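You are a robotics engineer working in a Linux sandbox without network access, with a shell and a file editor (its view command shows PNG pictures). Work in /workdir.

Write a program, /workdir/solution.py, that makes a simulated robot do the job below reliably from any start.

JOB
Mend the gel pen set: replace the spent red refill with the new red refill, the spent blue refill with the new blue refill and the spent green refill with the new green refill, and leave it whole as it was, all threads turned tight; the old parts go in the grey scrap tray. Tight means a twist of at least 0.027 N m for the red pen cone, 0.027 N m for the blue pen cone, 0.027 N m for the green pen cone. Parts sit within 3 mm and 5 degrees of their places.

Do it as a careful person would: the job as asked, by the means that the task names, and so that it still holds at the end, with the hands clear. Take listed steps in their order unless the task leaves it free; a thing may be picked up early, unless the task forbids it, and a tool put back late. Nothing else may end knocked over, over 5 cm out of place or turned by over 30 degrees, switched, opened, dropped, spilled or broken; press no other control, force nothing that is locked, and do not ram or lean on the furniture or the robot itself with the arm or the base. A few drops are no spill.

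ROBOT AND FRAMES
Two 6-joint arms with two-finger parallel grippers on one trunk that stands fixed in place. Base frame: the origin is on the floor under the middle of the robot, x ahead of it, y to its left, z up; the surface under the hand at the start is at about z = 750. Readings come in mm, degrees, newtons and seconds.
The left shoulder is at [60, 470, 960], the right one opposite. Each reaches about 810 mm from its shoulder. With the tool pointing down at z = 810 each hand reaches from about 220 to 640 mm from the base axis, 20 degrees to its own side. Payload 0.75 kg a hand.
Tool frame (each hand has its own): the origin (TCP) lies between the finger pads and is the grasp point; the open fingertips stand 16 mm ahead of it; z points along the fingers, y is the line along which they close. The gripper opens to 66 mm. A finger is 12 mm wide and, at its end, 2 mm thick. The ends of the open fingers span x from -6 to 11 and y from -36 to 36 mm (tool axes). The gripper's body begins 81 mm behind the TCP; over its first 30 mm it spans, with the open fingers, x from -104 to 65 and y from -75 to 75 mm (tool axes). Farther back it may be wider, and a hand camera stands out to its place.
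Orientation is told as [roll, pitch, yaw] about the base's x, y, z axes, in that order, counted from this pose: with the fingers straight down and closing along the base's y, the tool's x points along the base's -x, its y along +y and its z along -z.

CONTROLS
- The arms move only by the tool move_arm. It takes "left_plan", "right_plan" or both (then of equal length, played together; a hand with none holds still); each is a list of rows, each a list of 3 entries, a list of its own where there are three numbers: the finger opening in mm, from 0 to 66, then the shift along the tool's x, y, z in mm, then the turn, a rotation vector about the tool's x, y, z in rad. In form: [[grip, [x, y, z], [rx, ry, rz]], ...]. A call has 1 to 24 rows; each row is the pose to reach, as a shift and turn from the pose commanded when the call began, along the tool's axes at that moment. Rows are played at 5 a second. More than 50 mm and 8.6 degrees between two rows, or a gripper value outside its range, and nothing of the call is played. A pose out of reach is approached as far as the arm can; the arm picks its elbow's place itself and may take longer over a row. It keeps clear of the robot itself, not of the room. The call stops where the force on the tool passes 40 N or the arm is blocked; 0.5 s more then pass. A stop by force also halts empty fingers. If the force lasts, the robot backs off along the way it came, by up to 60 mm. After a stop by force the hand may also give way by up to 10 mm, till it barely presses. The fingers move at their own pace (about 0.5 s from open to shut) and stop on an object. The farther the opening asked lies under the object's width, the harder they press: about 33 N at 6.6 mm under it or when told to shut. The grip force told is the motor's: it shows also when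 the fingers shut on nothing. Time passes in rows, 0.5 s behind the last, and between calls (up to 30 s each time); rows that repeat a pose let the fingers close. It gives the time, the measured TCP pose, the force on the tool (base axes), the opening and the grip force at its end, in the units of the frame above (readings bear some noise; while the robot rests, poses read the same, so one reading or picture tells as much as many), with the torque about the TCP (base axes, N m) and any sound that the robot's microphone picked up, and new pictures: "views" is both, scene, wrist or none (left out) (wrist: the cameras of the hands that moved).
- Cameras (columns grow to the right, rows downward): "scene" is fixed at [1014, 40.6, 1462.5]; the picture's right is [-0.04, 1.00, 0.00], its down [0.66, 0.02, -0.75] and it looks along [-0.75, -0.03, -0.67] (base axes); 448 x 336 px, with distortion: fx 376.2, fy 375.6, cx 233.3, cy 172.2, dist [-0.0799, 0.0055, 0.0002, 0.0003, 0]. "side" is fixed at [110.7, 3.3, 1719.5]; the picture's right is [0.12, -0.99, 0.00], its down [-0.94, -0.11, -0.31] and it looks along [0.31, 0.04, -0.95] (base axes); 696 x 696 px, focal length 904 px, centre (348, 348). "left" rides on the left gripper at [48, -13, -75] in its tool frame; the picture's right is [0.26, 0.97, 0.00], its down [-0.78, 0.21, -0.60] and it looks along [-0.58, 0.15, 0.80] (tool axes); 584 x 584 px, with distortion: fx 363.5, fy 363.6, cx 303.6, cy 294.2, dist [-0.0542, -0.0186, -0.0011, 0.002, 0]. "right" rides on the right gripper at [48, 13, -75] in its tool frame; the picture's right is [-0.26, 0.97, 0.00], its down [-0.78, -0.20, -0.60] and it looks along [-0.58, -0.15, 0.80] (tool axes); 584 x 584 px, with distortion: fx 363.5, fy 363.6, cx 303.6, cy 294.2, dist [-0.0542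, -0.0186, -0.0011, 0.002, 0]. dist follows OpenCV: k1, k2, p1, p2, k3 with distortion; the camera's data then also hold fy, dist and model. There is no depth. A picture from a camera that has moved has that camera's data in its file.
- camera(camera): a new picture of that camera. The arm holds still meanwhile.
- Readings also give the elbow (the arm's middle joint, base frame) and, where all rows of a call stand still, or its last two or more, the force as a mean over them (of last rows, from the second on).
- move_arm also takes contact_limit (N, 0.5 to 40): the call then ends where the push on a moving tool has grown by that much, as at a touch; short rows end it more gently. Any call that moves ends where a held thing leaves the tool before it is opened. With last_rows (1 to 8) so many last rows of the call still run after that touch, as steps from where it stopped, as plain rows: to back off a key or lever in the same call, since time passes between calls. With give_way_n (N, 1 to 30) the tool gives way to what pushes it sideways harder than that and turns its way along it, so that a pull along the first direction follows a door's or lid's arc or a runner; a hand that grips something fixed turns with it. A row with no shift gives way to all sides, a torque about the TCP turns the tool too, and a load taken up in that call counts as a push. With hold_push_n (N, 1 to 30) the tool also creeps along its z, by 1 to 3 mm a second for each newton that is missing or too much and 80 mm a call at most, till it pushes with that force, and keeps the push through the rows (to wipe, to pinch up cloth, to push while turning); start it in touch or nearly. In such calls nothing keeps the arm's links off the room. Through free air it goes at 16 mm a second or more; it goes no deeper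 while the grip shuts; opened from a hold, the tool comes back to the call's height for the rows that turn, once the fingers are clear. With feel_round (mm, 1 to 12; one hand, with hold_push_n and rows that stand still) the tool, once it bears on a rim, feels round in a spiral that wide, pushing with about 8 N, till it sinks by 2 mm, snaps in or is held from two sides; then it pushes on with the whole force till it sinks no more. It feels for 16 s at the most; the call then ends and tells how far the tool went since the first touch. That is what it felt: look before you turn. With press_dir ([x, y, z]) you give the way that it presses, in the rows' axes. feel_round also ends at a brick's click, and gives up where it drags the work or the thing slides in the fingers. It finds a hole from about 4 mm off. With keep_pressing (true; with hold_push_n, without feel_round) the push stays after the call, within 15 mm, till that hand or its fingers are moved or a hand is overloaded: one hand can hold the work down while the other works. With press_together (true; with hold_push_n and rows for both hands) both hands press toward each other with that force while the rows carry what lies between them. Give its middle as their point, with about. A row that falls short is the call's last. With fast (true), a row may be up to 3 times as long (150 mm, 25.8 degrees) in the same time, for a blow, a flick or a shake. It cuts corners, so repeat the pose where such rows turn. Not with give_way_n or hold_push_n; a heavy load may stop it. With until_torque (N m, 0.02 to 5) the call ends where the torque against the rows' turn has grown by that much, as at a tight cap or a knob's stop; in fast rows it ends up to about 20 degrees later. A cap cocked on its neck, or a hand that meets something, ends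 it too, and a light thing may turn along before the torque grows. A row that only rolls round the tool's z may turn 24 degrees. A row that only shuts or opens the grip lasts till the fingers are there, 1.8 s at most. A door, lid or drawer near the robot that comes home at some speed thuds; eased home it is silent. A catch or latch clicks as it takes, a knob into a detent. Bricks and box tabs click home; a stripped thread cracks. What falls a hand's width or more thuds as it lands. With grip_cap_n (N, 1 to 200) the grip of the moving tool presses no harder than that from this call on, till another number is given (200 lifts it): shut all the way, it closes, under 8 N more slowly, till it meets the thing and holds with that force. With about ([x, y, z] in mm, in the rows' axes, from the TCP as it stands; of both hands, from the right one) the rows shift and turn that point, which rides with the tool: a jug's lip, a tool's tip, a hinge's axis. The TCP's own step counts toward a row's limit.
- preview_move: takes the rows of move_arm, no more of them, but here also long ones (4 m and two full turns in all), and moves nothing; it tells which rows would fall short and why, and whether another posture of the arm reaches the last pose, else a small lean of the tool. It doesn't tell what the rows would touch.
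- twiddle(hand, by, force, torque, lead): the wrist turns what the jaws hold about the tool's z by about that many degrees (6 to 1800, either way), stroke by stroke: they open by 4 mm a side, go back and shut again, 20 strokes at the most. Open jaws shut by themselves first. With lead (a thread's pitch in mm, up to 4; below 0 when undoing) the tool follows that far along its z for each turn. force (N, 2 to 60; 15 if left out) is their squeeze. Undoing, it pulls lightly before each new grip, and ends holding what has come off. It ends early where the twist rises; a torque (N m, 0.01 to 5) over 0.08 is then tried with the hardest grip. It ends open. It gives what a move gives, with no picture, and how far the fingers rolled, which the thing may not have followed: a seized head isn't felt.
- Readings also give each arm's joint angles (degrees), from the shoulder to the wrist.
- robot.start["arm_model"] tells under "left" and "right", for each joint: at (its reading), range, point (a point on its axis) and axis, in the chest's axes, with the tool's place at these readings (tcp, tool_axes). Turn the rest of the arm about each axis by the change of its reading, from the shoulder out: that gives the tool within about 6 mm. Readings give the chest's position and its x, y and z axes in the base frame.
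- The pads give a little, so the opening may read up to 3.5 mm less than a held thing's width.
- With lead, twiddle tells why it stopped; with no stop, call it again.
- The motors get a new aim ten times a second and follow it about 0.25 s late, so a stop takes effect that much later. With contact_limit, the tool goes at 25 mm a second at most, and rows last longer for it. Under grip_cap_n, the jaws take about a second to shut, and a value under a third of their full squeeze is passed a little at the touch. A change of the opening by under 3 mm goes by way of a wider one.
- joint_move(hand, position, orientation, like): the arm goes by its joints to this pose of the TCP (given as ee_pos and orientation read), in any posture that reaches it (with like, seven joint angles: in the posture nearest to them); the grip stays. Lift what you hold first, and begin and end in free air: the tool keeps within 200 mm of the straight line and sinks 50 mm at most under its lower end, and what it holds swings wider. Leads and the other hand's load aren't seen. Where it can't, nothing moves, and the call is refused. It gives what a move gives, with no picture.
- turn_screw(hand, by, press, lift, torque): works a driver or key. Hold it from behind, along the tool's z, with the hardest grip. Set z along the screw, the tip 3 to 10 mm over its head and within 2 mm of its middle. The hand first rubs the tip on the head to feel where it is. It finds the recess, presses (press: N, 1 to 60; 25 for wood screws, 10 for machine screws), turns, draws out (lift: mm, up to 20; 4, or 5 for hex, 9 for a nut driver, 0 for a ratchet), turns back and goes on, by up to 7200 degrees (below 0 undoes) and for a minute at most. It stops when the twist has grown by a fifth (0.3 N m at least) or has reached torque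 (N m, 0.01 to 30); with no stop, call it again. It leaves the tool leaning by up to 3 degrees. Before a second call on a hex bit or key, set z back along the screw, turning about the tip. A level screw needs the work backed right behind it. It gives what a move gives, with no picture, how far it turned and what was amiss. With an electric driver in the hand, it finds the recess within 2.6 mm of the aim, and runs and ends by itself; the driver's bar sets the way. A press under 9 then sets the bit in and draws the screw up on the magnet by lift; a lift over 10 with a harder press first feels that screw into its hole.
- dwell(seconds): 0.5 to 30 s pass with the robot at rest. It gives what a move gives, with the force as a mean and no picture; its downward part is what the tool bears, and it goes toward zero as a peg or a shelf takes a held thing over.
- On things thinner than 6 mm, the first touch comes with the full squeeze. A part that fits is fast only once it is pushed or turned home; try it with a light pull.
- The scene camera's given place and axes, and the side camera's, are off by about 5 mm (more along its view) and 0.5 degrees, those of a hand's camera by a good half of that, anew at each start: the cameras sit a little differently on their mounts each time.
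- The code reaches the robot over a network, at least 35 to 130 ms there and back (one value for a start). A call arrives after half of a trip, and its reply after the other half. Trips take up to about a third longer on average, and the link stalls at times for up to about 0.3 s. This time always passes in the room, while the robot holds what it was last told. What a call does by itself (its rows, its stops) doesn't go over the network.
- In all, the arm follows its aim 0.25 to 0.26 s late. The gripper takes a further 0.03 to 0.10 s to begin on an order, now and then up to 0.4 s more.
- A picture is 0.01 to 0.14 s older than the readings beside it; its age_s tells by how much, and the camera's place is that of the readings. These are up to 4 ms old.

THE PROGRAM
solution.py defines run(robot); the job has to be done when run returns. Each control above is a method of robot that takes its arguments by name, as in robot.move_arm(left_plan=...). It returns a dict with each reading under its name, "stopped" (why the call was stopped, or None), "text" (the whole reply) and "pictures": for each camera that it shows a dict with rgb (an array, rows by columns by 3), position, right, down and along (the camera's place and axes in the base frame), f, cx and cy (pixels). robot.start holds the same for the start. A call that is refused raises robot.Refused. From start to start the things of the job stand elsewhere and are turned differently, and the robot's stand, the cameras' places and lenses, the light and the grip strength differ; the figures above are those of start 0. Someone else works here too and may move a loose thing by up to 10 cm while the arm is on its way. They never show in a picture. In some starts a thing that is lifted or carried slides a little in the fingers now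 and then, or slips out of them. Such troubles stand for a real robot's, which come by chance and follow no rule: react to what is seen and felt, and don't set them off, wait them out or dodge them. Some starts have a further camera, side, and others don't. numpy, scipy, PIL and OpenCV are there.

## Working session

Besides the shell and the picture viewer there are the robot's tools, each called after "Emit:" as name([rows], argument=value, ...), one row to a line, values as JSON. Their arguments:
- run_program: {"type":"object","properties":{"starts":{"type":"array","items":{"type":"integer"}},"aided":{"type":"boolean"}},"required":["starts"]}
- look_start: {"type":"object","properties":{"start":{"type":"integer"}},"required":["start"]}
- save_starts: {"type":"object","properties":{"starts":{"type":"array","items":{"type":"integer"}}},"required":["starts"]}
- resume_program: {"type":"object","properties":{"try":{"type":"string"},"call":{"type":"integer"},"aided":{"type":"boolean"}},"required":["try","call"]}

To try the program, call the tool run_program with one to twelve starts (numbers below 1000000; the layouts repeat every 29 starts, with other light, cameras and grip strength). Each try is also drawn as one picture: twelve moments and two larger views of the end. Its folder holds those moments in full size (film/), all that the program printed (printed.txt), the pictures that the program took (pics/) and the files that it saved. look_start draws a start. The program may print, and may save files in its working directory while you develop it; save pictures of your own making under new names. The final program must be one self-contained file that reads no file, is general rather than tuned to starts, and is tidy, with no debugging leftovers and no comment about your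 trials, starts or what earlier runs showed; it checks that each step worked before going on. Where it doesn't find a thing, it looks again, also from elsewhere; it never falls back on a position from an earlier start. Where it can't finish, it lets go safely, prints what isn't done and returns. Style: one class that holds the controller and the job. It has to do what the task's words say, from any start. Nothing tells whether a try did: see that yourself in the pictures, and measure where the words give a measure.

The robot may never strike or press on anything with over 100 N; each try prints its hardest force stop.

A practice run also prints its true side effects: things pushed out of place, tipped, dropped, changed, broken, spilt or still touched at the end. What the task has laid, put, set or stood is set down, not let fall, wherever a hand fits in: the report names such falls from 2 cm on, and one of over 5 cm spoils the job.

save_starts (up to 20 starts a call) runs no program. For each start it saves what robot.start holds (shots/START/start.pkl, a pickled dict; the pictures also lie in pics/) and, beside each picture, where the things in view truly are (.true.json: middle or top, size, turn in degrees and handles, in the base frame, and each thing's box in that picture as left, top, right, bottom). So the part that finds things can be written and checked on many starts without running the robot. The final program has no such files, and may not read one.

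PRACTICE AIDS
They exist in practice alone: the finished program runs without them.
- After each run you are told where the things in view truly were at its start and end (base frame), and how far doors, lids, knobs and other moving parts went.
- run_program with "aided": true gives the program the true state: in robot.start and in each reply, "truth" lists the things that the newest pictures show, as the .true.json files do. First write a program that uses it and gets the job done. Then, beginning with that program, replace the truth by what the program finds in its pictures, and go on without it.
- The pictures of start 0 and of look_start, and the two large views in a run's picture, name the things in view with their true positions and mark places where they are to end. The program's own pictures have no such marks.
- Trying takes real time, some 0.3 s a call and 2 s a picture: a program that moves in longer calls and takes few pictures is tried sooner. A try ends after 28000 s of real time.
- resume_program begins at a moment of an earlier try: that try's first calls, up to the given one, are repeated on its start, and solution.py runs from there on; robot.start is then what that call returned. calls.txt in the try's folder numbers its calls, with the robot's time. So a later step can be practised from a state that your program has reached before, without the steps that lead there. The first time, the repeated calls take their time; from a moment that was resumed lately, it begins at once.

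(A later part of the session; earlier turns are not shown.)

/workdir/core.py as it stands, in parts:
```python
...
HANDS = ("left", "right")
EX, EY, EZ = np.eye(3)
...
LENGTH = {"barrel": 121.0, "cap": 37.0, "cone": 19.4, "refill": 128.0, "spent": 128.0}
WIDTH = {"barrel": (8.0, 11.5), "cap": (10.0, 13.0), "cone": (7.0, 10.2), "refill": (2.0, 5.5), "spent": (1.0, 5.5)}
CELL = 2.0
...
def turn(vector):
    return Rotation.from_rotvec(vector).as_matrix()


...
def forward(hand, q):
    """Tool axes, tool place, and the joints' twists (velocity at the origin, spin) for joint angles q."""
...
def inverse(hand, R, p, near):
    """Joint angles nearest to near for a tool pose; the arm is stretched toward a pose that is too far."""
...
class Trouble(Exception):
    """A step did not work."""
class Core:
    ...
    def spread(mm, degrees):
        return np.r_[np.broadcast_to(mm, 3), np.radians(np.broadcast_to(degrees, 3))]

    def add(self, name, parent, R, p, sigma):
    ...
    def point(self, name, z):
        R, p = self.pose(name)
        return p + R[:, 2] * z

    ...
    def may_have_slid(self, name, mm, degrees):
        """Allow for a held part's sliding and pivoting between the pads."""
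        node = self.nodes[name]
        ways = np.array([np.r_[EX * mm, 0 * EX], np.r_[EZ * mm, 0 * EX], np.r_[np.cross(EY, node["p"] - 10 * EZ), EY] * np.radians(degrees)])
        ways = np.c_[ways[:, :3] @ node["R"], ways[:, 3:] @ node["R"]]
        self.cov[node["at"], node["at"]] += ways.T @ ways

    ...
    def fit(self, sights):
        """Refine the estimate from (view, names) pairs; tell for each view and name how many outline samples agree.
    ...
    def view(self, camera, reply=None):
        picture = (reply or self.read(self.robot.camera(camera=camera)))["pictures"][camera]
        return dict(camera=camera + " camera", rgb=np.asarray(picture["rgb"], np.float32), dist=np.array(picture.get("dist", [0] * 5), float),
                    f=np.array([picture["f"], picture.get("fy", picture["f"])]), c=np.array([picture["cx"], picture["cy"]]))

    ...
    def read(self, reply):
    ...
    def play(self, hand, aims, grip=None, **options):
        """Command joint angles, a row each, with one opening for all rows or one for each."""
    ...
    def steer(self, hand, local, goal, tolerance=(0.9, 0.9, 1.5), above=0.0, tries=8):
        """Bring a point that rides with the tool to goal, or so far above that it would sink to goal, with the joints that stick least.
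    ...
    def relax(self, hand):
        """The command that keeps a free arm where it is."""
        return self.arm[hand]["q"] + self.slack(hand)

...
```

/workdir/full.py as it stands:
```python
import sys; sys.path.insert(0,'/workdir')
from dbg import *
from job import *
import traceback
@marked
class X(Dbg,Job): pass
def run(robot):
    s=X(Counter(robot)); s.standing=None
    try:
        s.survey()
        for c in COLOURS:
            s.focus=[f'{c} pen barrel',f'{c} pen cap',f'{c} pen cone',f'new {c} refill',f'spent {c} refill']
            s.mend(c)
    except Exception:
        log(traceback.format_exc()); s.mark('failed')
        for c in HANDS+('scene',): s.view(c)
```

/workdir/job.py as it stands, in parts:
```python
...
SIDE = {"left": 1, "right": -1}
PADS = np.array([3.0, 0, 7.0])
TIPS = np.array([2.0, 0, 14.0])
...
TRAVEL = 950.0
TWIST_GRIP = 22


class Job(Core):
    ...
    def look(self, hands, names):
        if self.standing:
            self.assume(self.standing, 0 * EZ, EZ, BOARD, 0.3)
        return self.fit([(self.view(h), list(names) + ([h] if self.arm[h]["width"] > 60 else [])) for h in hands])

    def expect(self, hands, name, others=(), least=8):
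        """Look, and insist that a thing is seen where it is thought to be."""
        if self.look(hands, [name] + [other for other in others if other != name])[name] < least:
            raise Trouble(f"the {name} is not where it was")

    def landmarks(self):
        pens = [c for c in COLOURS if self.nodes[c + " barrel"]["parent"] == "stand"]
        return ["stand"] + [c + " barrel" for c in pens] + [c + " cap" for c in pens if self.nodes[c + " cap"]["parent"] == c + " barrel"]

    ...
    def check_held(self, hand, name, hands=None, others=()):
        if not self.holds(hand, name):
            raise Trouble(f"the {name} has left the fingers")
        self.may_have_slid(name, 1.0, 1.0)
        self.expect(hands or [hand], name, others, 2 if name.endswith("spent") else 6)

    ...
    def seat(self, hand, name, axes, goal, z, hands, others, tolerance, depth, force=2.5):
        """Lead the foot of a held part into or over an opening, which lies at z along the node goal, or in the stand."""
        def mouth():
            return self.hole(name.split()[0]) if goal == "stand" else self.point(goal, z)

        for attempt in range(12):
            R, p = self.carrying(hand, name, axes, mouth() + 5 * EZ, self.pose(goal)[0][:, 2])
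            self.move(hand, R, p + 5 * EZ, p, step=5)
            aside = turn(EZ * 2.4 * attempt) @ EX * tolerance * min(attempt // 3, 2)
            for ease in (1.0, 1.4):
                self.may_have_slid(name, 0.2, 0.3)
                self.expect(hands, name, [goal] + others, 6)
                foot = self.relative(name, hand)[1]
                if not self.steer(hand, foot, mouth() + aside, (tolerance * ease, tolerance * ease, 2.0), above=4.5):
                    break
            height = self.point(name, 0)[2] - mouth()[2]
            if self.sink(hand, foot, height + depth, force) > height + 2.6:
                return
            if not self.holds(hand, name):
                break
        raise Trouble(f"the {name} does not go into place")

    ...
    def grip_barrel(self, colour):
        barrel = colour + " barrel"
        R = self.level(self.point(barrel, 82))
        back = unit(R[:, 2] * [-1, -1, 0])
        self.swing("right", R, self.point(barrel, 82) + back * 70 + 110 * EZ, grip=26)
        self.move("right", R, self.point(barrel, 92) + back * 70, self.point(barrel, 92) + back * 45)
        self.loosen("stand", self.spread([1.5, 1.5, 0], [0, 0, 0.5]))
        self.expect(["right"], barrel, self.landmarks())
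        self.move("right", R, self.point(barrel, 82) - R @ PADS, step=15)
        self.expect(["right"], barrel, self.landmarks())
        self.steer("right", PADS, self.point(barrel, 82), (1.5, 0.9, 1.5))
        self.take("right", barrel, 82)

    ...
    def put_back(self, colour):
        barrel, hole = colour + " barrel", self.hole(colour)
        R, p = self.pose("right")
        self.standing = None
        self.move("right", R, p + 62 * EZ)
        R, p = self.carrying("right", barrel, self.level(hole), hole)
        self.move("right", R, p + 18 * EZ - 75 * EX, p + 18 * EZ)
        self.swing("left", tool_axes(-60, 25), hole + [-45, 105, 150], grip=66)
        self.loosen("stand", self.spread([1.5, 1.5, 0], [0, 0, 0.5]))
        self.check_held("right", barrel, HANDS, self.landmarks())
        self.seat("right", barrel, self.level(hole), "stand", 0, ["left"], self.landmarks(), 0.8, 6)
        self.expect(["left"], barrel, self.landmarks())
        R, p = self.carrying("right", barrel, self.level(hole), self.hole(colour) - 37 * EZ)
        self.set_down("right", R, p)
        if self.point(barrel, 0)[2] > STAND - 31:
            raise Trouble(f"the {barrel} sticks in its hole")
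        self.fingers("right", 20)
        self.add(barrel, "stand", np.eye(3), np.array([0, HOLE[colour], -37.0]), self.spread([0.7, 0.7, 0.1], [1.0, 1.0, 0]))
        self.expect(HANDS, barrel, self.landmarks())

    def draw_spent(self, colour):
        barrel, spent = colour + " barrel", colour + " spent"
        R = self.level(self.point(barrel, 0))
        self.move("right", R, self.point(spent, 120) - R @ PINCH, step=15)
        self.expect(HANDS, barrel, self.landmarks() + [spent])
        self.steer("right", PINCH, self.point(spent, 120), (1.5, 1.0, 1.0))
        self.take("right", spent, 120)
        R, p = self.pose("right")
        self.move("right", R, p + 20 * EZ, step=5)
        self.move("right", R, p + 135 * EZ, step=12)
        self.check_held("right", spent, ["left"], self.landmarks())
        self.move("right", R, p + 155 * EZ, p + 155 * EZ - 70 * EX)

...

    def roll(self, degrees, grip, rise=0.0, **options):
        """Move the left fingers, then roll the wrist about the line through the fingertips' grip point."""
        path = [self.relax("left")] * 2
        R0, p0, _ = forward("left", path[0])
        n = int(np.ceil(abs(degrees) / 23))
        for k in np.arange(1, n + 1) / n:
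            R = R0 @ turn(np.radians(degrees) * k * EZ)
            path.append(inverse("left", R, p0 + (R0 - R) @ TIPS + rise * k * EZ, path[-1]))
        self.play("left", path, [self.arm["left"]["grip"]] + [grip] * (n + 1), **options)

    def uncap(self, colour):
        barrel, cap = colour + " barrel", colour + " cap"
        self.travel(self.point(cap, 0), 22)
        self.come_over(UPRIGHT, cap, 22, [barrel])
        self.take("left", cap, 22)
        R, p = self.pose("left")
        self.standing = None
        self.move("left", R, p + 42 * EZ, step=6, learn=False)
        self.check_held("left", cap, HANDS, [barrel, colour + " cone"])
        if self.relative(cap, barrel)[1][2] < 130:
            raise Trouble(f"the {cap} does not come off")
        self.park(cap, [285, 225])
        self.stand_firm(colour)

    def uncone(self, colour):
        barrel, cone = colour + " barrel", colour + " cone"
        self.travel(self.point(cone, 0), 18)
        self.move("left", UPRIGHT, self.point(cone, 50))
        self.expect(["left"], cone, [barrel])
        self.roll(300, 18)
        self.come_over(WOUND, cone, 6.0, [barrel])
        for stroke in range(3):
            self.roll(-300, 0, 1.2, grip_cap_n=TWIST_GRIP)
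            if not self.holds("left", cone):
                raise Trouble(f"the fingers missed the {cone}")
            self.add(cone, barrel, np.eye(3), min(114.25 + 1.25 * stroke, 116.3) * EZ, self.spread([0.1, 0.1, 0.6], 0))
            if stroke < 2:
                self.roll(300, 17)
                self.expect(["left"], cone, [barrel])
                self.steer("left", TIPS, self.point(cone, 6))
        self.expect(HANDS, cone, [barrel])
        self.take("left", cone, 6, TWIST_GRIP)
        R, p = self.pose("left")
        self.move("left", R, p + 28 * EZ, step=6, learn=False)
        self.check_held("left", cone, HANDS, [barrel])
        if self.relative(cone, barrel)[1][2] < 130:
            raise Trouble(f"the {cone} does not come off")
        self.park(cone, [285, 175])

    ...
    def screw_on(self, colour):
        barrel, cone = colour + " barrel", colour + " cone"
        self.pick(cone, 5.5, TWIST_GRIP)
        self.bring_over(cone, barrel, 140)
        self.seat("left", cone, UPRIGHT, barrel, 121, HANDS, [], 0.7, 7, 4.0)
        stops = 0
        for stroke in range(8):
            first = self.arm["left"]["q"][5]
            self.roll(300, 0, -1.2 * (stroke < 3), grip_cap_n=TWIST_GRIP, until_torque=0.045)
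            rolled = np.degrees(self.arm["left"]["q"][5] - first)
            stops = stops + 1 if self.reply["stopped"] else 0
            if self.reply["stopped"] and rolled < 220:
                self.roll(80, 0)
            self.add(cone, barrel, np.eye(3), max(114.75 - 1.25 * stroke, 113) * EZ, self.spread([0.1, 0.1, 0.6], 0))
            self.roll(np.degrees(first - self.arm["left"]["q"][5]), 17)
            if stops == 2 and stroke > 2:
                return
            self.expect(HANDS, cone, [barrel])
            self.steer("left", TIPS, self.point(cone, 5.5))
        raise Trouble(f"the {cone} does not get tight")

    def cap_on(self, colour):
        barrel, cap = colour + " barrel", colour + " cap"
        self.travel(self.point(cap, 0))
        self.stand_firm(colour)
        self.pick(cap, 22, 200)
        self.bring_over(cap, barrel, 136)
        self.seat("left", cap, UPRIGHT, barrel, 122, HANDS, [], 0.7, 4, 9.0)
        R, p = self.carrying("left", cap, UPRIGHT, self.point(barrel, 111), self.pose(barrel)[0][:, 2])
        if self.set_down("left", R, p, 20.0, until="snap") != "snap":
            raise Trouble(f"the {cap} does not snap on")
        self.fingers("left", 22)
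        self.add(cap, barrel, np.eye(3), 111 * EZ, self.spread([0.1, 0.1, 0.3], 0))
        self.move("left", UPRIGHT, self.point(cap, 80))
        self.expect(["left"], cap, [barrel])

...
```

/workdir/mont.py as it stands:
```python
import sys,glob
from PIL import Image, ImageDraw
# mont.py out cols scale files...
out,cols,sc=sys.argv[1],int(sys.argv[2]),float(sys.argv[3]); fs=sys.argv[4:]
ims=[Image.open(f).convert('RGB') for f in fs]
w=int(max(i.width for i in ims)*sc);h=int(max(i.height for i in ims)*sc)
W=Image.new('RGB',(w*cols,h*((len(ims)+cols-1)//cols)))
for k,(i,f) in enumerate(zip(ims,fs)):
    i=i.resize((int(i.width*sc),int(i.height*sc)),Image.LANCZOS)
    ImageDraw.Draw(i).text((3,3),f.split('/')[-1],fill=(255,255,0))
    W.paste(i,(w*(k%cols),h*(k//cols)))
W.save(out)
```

```bash
cd /workdir && paste <(grep -h "GRIP" runs/030_start1/log.txt) <(grep -h "GRIP" runs/030_start20/log.txt|cut -d' ' -f4-) <(grep -h "GRIP" runs/030_start7/log.txt|cut -d' ' -f4-) | sed 's/  */ /g'; grep -h "CAM\|Trace\|Trouble" runs/030*/log.txt; grep -h "fit00[1-8]" runs/030_start20/log.txt
```

```text
GRIP 82 13 h 81.3 [ 3. -0.8 13.7] tilt -0.4 w 9.9 27.9	h 82.7 [ 3. -0.3 12.8] tilt 0.2 w 10.0 26.2	h 82.0 [ 3. -0.1 13.3] tilt -0.3 w 9.9 23.6
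GRIP 82 10 h 81.2 [ 3. -0. 10.] tilt 0.1 w 10.0 27.7	h 82.8 [ 3. -0.5 9.6] tilt 0.0 w 10.0 26.1	h 81.3 [ 3. -0. 9.4] tilt 0.2 w 10.2 24.4
GRIP 82 7 h 81.2 [ 3. -0.6 7.7] tilt 0.6 w 9.9 28.0	h 82.3 [ 3. -0.2 7.2] tilt 0.0 w 9.1 26.0	h 82.7 [3. 0.5 6.8] tilt 0.3 w 10.0 23.6
GRIP 82 4 h 82.7 [ 3. -0.4 3.5] tilt 0.7 w 7.9 27.7	h 81.5 [ 3. -0.2 4.7] tilt 0.4 w 8.4 26.1	h 82.2 [ 3. -0.4 4.3] tilt -0.2 w 8.3 23.6
GRIP 82 0 h 80.8 [3. 0.2 0.6] tilt -0.0 w 7.0 28.6	h 81.9 [ 3. 0.1 -0.1] tilt 0.1 w 7.0 25.9	h 81.9 [ 3. -0.6 0.1] tilt 0.1 w 7.0 23.9
GRIP 82 -4 h 81.4 [ 3. -0.2 -4. ] tilt -0.2 w 6.1 27.6	h 81.6 [ 3. 0.1 -4.2] tilt 0.5 w 6.5 26.0	h 81.9 [ 3. -0.7 -4.1] tilt 0.4 w 6.6 24.0
GRIP 88 13 h 87.9 [ 3. 0.5 12.4] tilt 0.4 w 9.9 27.7	h 87.8 [ 3. -0.7 13.1] tilt 0.5 w 10.0 26.2	h 88.5 [ 3. -0.7 13. ] tilt -0.3 w 10.1 23.6
GRIP 88 10 h 87.9 [ 3. 0.5 10. ] tilt 0.7 w 10.1 28.0	h 88.4 [ 3. -0.7 9.7] tilt 0.4 w 10.0 26.3	h 87.3 [ 3. -0.7 10.4] tilt 0.9 w 10.3 24.0
GRIP 88 7 h 88.8 [3. 0.5 7. ] tilt 0.6 w 9.9 27.8	h 88.1 [3. 0.3 6.8] tilt 0.7 w 10.4 26.2	h 88.3 [ 3. -0.8 6.6] tilt 0.5 w 10.0 24.0
GRIP 88 4 h 88.0 [3. 0.7 3.8] tilt 0.4 w 7.9 27.9	h 87.4 [3. 0.4 3.2] tilt 0.7 w 7.8 25.9	h 88.8 [ 3. -0. 3.1] tilt 0.3 w 8.2 23.9
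GRIP 88 0 h 87.5 [ 3. -0.1 -0.3] tilt 0.8 w 6.9 28.0	h 88.6 [ 3. -0.3 0.5] tilt 0.8 w 7.3 26.0	h 88.2 [ 3. -0.5 0.1] tilt 0.8 w 7.2 24.0
GRIP 88 -4 h 88.3 [ 3. 0. -3.8] tilt 0.3 w 6.6 28.0	h 87.1 [ 3. 0.2 -3.6] tilt 0.7 w 6.6 26.0	h 87.8 [ 3. -0.3 -4. ] tilt 0.4 w 7.0 24.0
GRIP 95 13 h 94.2 [ 3. 0.4 13.4] tilt 0.5 w 10.0 27.7	h 94.7 [ 3. 0.2 13.1] tilt 0.8 w 10.1 25.8	h 93.9 [ 3. 0.2 13.1] tilt -0.3 w 10.0 23.8
GRIP 95 10 h 95.5 [3. 0.3 9.5] tilt 0.7 w 10.0 27.8	h 94.3 [ 3. -0. 9.8] tilt 0.3 w 10.0 25.9	h 95.8 [3. 0.3 9.6] tilt 1.0 w 9.8 24.2
GRIP 95 7 h 96.0 [3. 0.7 6.4] tilt 0.5 w 9.7 28.3	h 95.8 [ 3. -0. 6.] tilt 0.8 w 9.6 25.9	h 95.8 [ 3. -0.3 6.9] tilt 0.8 w 10.3 24.3
GRIP 95 4 h 94.7 [3. 0.4 4.7] tilt 0.5 w 9.6 27.5	h 95.5 [ 3. -0.5 4. ] tilt 0.3 w 9.0 26.0	h 94.3 [3. 0.7 4.2] tilt 0.3 w 9.1 23.8
GRIP 95 0 h 95.1 [3. 0.6 0.3] tilt 0.9 w 7.6 27.9	h 94.3 [ 3. -0.2 -0.5] tilt 0.7 w 7.1 25.7	h 95.2 [ 3. -0.5 0.5] tilt 0.7 w 7.6 24.3
GRIP 95 -4 h 94.1 [ 3. 0.2 -4.3] tilt 0.5 w 6.7 28.0	h 94.6 [ 3. -0.1 -3.6] tilt 0.8 w 6.7 25.7	h 93.9 [ 3. -0.2 -3.6] tilt 0.3 w 6.7 23.8
CAM [array([ 47.41, -11.19, -75.23]), array([ 49.13,  14.32, -76.45])]
CAM [array([ 47.4 , -11.2 , -75.22]), array([ 49.05,  14.25, -76.47])]
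CAM [array([ 47.42, -11.19, -75.22]), array([ 49.12,  14.29, -76.42])]
CAM [array([ 49.91, -13.79, -77.54]), array([ 47.79,  11.42, -73.46])]
CAM [array([ 49.85, -13.87, -77.54]), array([ 47.76,  11.39, -73.43])]
CAM [array([ 49.87, -13.87, -77.52]), array([ 47.78,  11.37, -73.41])]
CAM [array([ 48.83, -12.57, -73.3 ]), array([ 47.13,  11.82, -73.22])]
CAM [array([ 48.82, -12.6 , -73.29]), array([ 47.06,  11.92, -73.34])]
CAM [array([ 48.85, -12.59, -73.28]), array([ 47.09,  11.89, -73.33])]
  fit001 L:stan 76/84 L:rbarr 30/34 L:bbarr 29/34 L:gbarr 30/34 L:rcap 22/24
  fit002 L:left 66/68
  fit003 L:rrefi 49/54
  fit004 L:brefi 51/54
  fit005 L:grefi 51/54
  fit006 R:stan 76/84 R:rbarr 18/18 R:bbarr 27/34 R:gbarr 28/34 R:bcap 22/24 R:gcap 21/24
  fit007 R:righ 67/68
  fit008 R:rbarr 16/34 R:stan 43/47 R:bbarr 3/10 R:rcap 9/24 R:bcap 17/24 R:righ 67/68
```

```bash
cd /workdir && grep -h "fit00[89]\|fit010" runs/030_start*/log.txt; python mont.py m.png 2 0.7 runs/030_start20/fit008_right.jpg runs/030_start20/fit009_right.jpg
```

```text
  fit008 R:rbarr 30/34 R:stan 36/40 R:bbarr 11/15 R:rcap 14/24 R:bcap 12/13 R:righ 65/68
  fit009 R:rbarr 30/34 R:stan 21/28 R:bbarr 2/10 R:rcap 16/24
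  fit010 R:rbarr 28/34 R:stan 24/28 R:bbarr 2/9 R:rcap 14/24
  fit008 R:rbarr 16/34 R:stan 43/47 R:bbarr 3/10 R:rcap 9/24 R:bcap 17/24 R:righ 67/68
  fit009 R:rbarr 22/34 R:stan 25/28 R:bbarr 0/7 R:rcap 10/24
  fit010 R:rbarr 23/34 R:stan 25/28 R:bbarr 0/6 R:rcap 9/24
  fit008 R:rbarr 26/34 R:stan 38/45 R:bbarr 6/8 R:rcap 12/24 R:bcap 15/24 R:righ 66/68
  fit009 R:rbarr 24/34 R:stan 24/28 R:bbarr 0/9 R:rcap 10/24
  fit010 R:rbarr 26/34 R:stan 25/28 R:rcap 9/24
```

View /workdir/m.png

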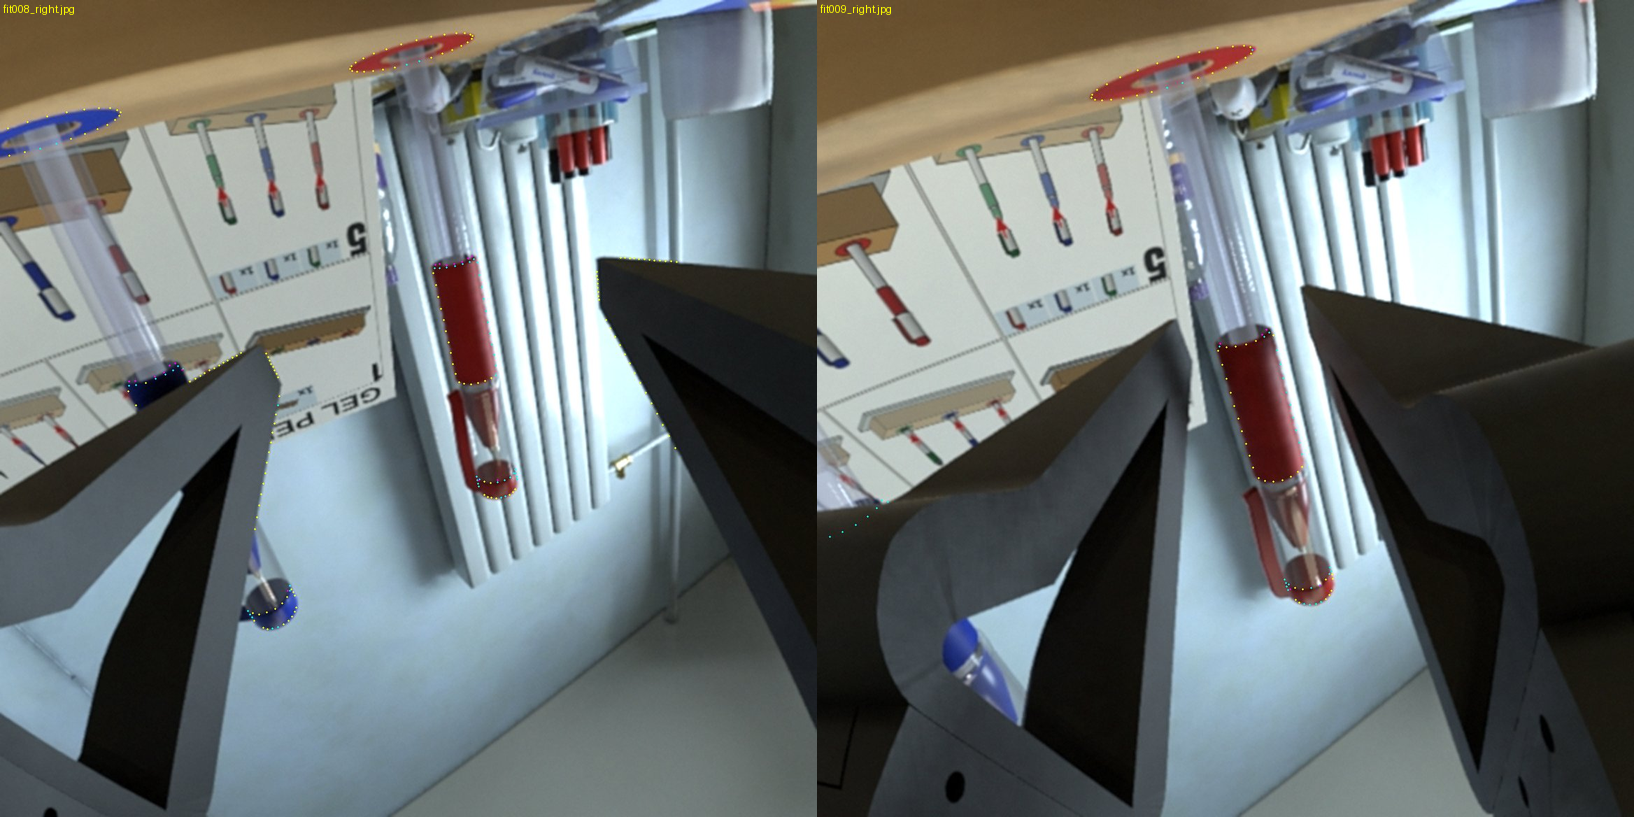

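```bash
cd /workdir && python - <<'E'
s=open('job.py').read()
s=s.replace("PADS = np.array([3.0, 0, 7.0])","PADS = np.array([3.0, 0, 11.0])")
s=s.replace("""        return self.fit([(self.view(h), list(names)""","""        for name in names:
            if self.nodes[name]["parent"] in HANDS:
                self.may_have_slid(name, 0.3, 0.6)
        return self.fit([(self.view(h), list(names)""")
s=s.replace("""                self.may_have_slid(name, 0.2, 0.3)
                self.expect(hands, name, [goal]""","""                self.expect(hands, name, [goal]""")
s=s.replace("""others, 2 if name.endswith("spent") else 6)""","""others, 4)""")
s=s.replace("""        self.check_held("right", spent, ["left"], self.landmarks())
""","""        self.expect(["left"], barrel, self.landmarks())
""")
s=s.replace("""        self.steer("right", PADS, self.point(barrel, 82), (1.5, 0.9, 1.5))""","""        self.steer("right", PADS, self.point(barrel, 82), (1.2, 0.9, 1.5))""")
s=s.replace("self.roll(300, 17)","self.roll(300, 23)").replace("self.point(cone, 0), 18)","self.point(cone, 0), 22)").replace("self.roll(300, 18)","self.roll(300, 22)")
a=s.index("        stops = 0\n"); b=s.index("    def cap_on")
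s=s[:a]+'''        efforts = []
        for stroke in range(5):
            for step in range(1, 8):
                self.roll(44, 0, -0.18 * (stroke < 3), grip_cap_n=TIGHTENING_GRIP)
                efforts.append(self.effort())
                twist = np.mean(efforts[-3:], 0) - np.mean(efforts[:10], 0)
                tight = len(efforts) > 17 and twist[1] > 0.3
                if tight:
                    break
            self.add(cone, barrel, np.eye(3), max(114.75 - 1.25 * stroke, 113) * EZ, self.spread([0.1, 0.1, 0.6], 0))
            self.roll(-44 * step, 23)
            self.expect(HANDS, cone, [barrel])
            if tight:
                print("twist", twist, np.round(np.array(efforts).T, 2).tolist())
                return
            self.steer("left", TIPS, self.point(cone, 5.5))
        print("twist", twist, np.round(np.array(efforts).T, 2).tolist())
        raise Trouble(f"the {cone} does not get tight")

    def effort(self):
        arm = self.arm["left"]
        return -arm["torque"] @ forward("left", arm["q"])[0][:, 2] / 1000, np.degrees(arm["aim"] - arm["q"])[5]

'''+s[b:]
s=s.replace("TWIST_GRIP = 22","TWIST_GRIP = 22\nTIGHTENING_GRIP = 18")
a=s.index("    def roll("); b=s.index("    def uncap")
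s=s[:a]+'''    def roll(self, degrees, grip, rise=0.0, **options):
        """Move the left fingers, then roll the wrist about the line through the fingertips' grip point."""
        arm = self.arm["left"]
        path = [self.relax("left")] * 2 if grip != arm["grip"] else [arm["aim"]]
        R0, p0, _ = forward("left", path[0])
        n = int(np.ceil(abs(degrees) / 23))
        for k in np.arange(1, n + 1) / n:
            R = R0 @ turn(np.radians(degrees) * k * EZ)
            path.append(inverse("left", R, p0 + (R0 - R) @ TIPS + rise * k * EZ, path[-1]))
        self.play("left", path[1:] if grip == arm["grip"] else path, grip if grip == arm["grip"] else [arm["grip"]] + [grip] * (n + 1), **options)

'''+s[b:]
open('job.py','w').write(s)
s=open('core.py').read()
s=s.replace('"barrel": (8.0, 11.5)','"barrel": (5.5, 11.5)')
open('core.py','w').write(s)
E
cp full.py solution.py; grep -n "PINCH\b" job.py | head -3
```

```text
6:PINCH = np.array([4.0, 0, 12.0])
233:        self.move("right", R, self.point(spent, 120) - R @ PINCH, step=15)
235:        self.steer("right", PINCH, self.point(spent, 120), (1.5, 1.0, 1.0))
```

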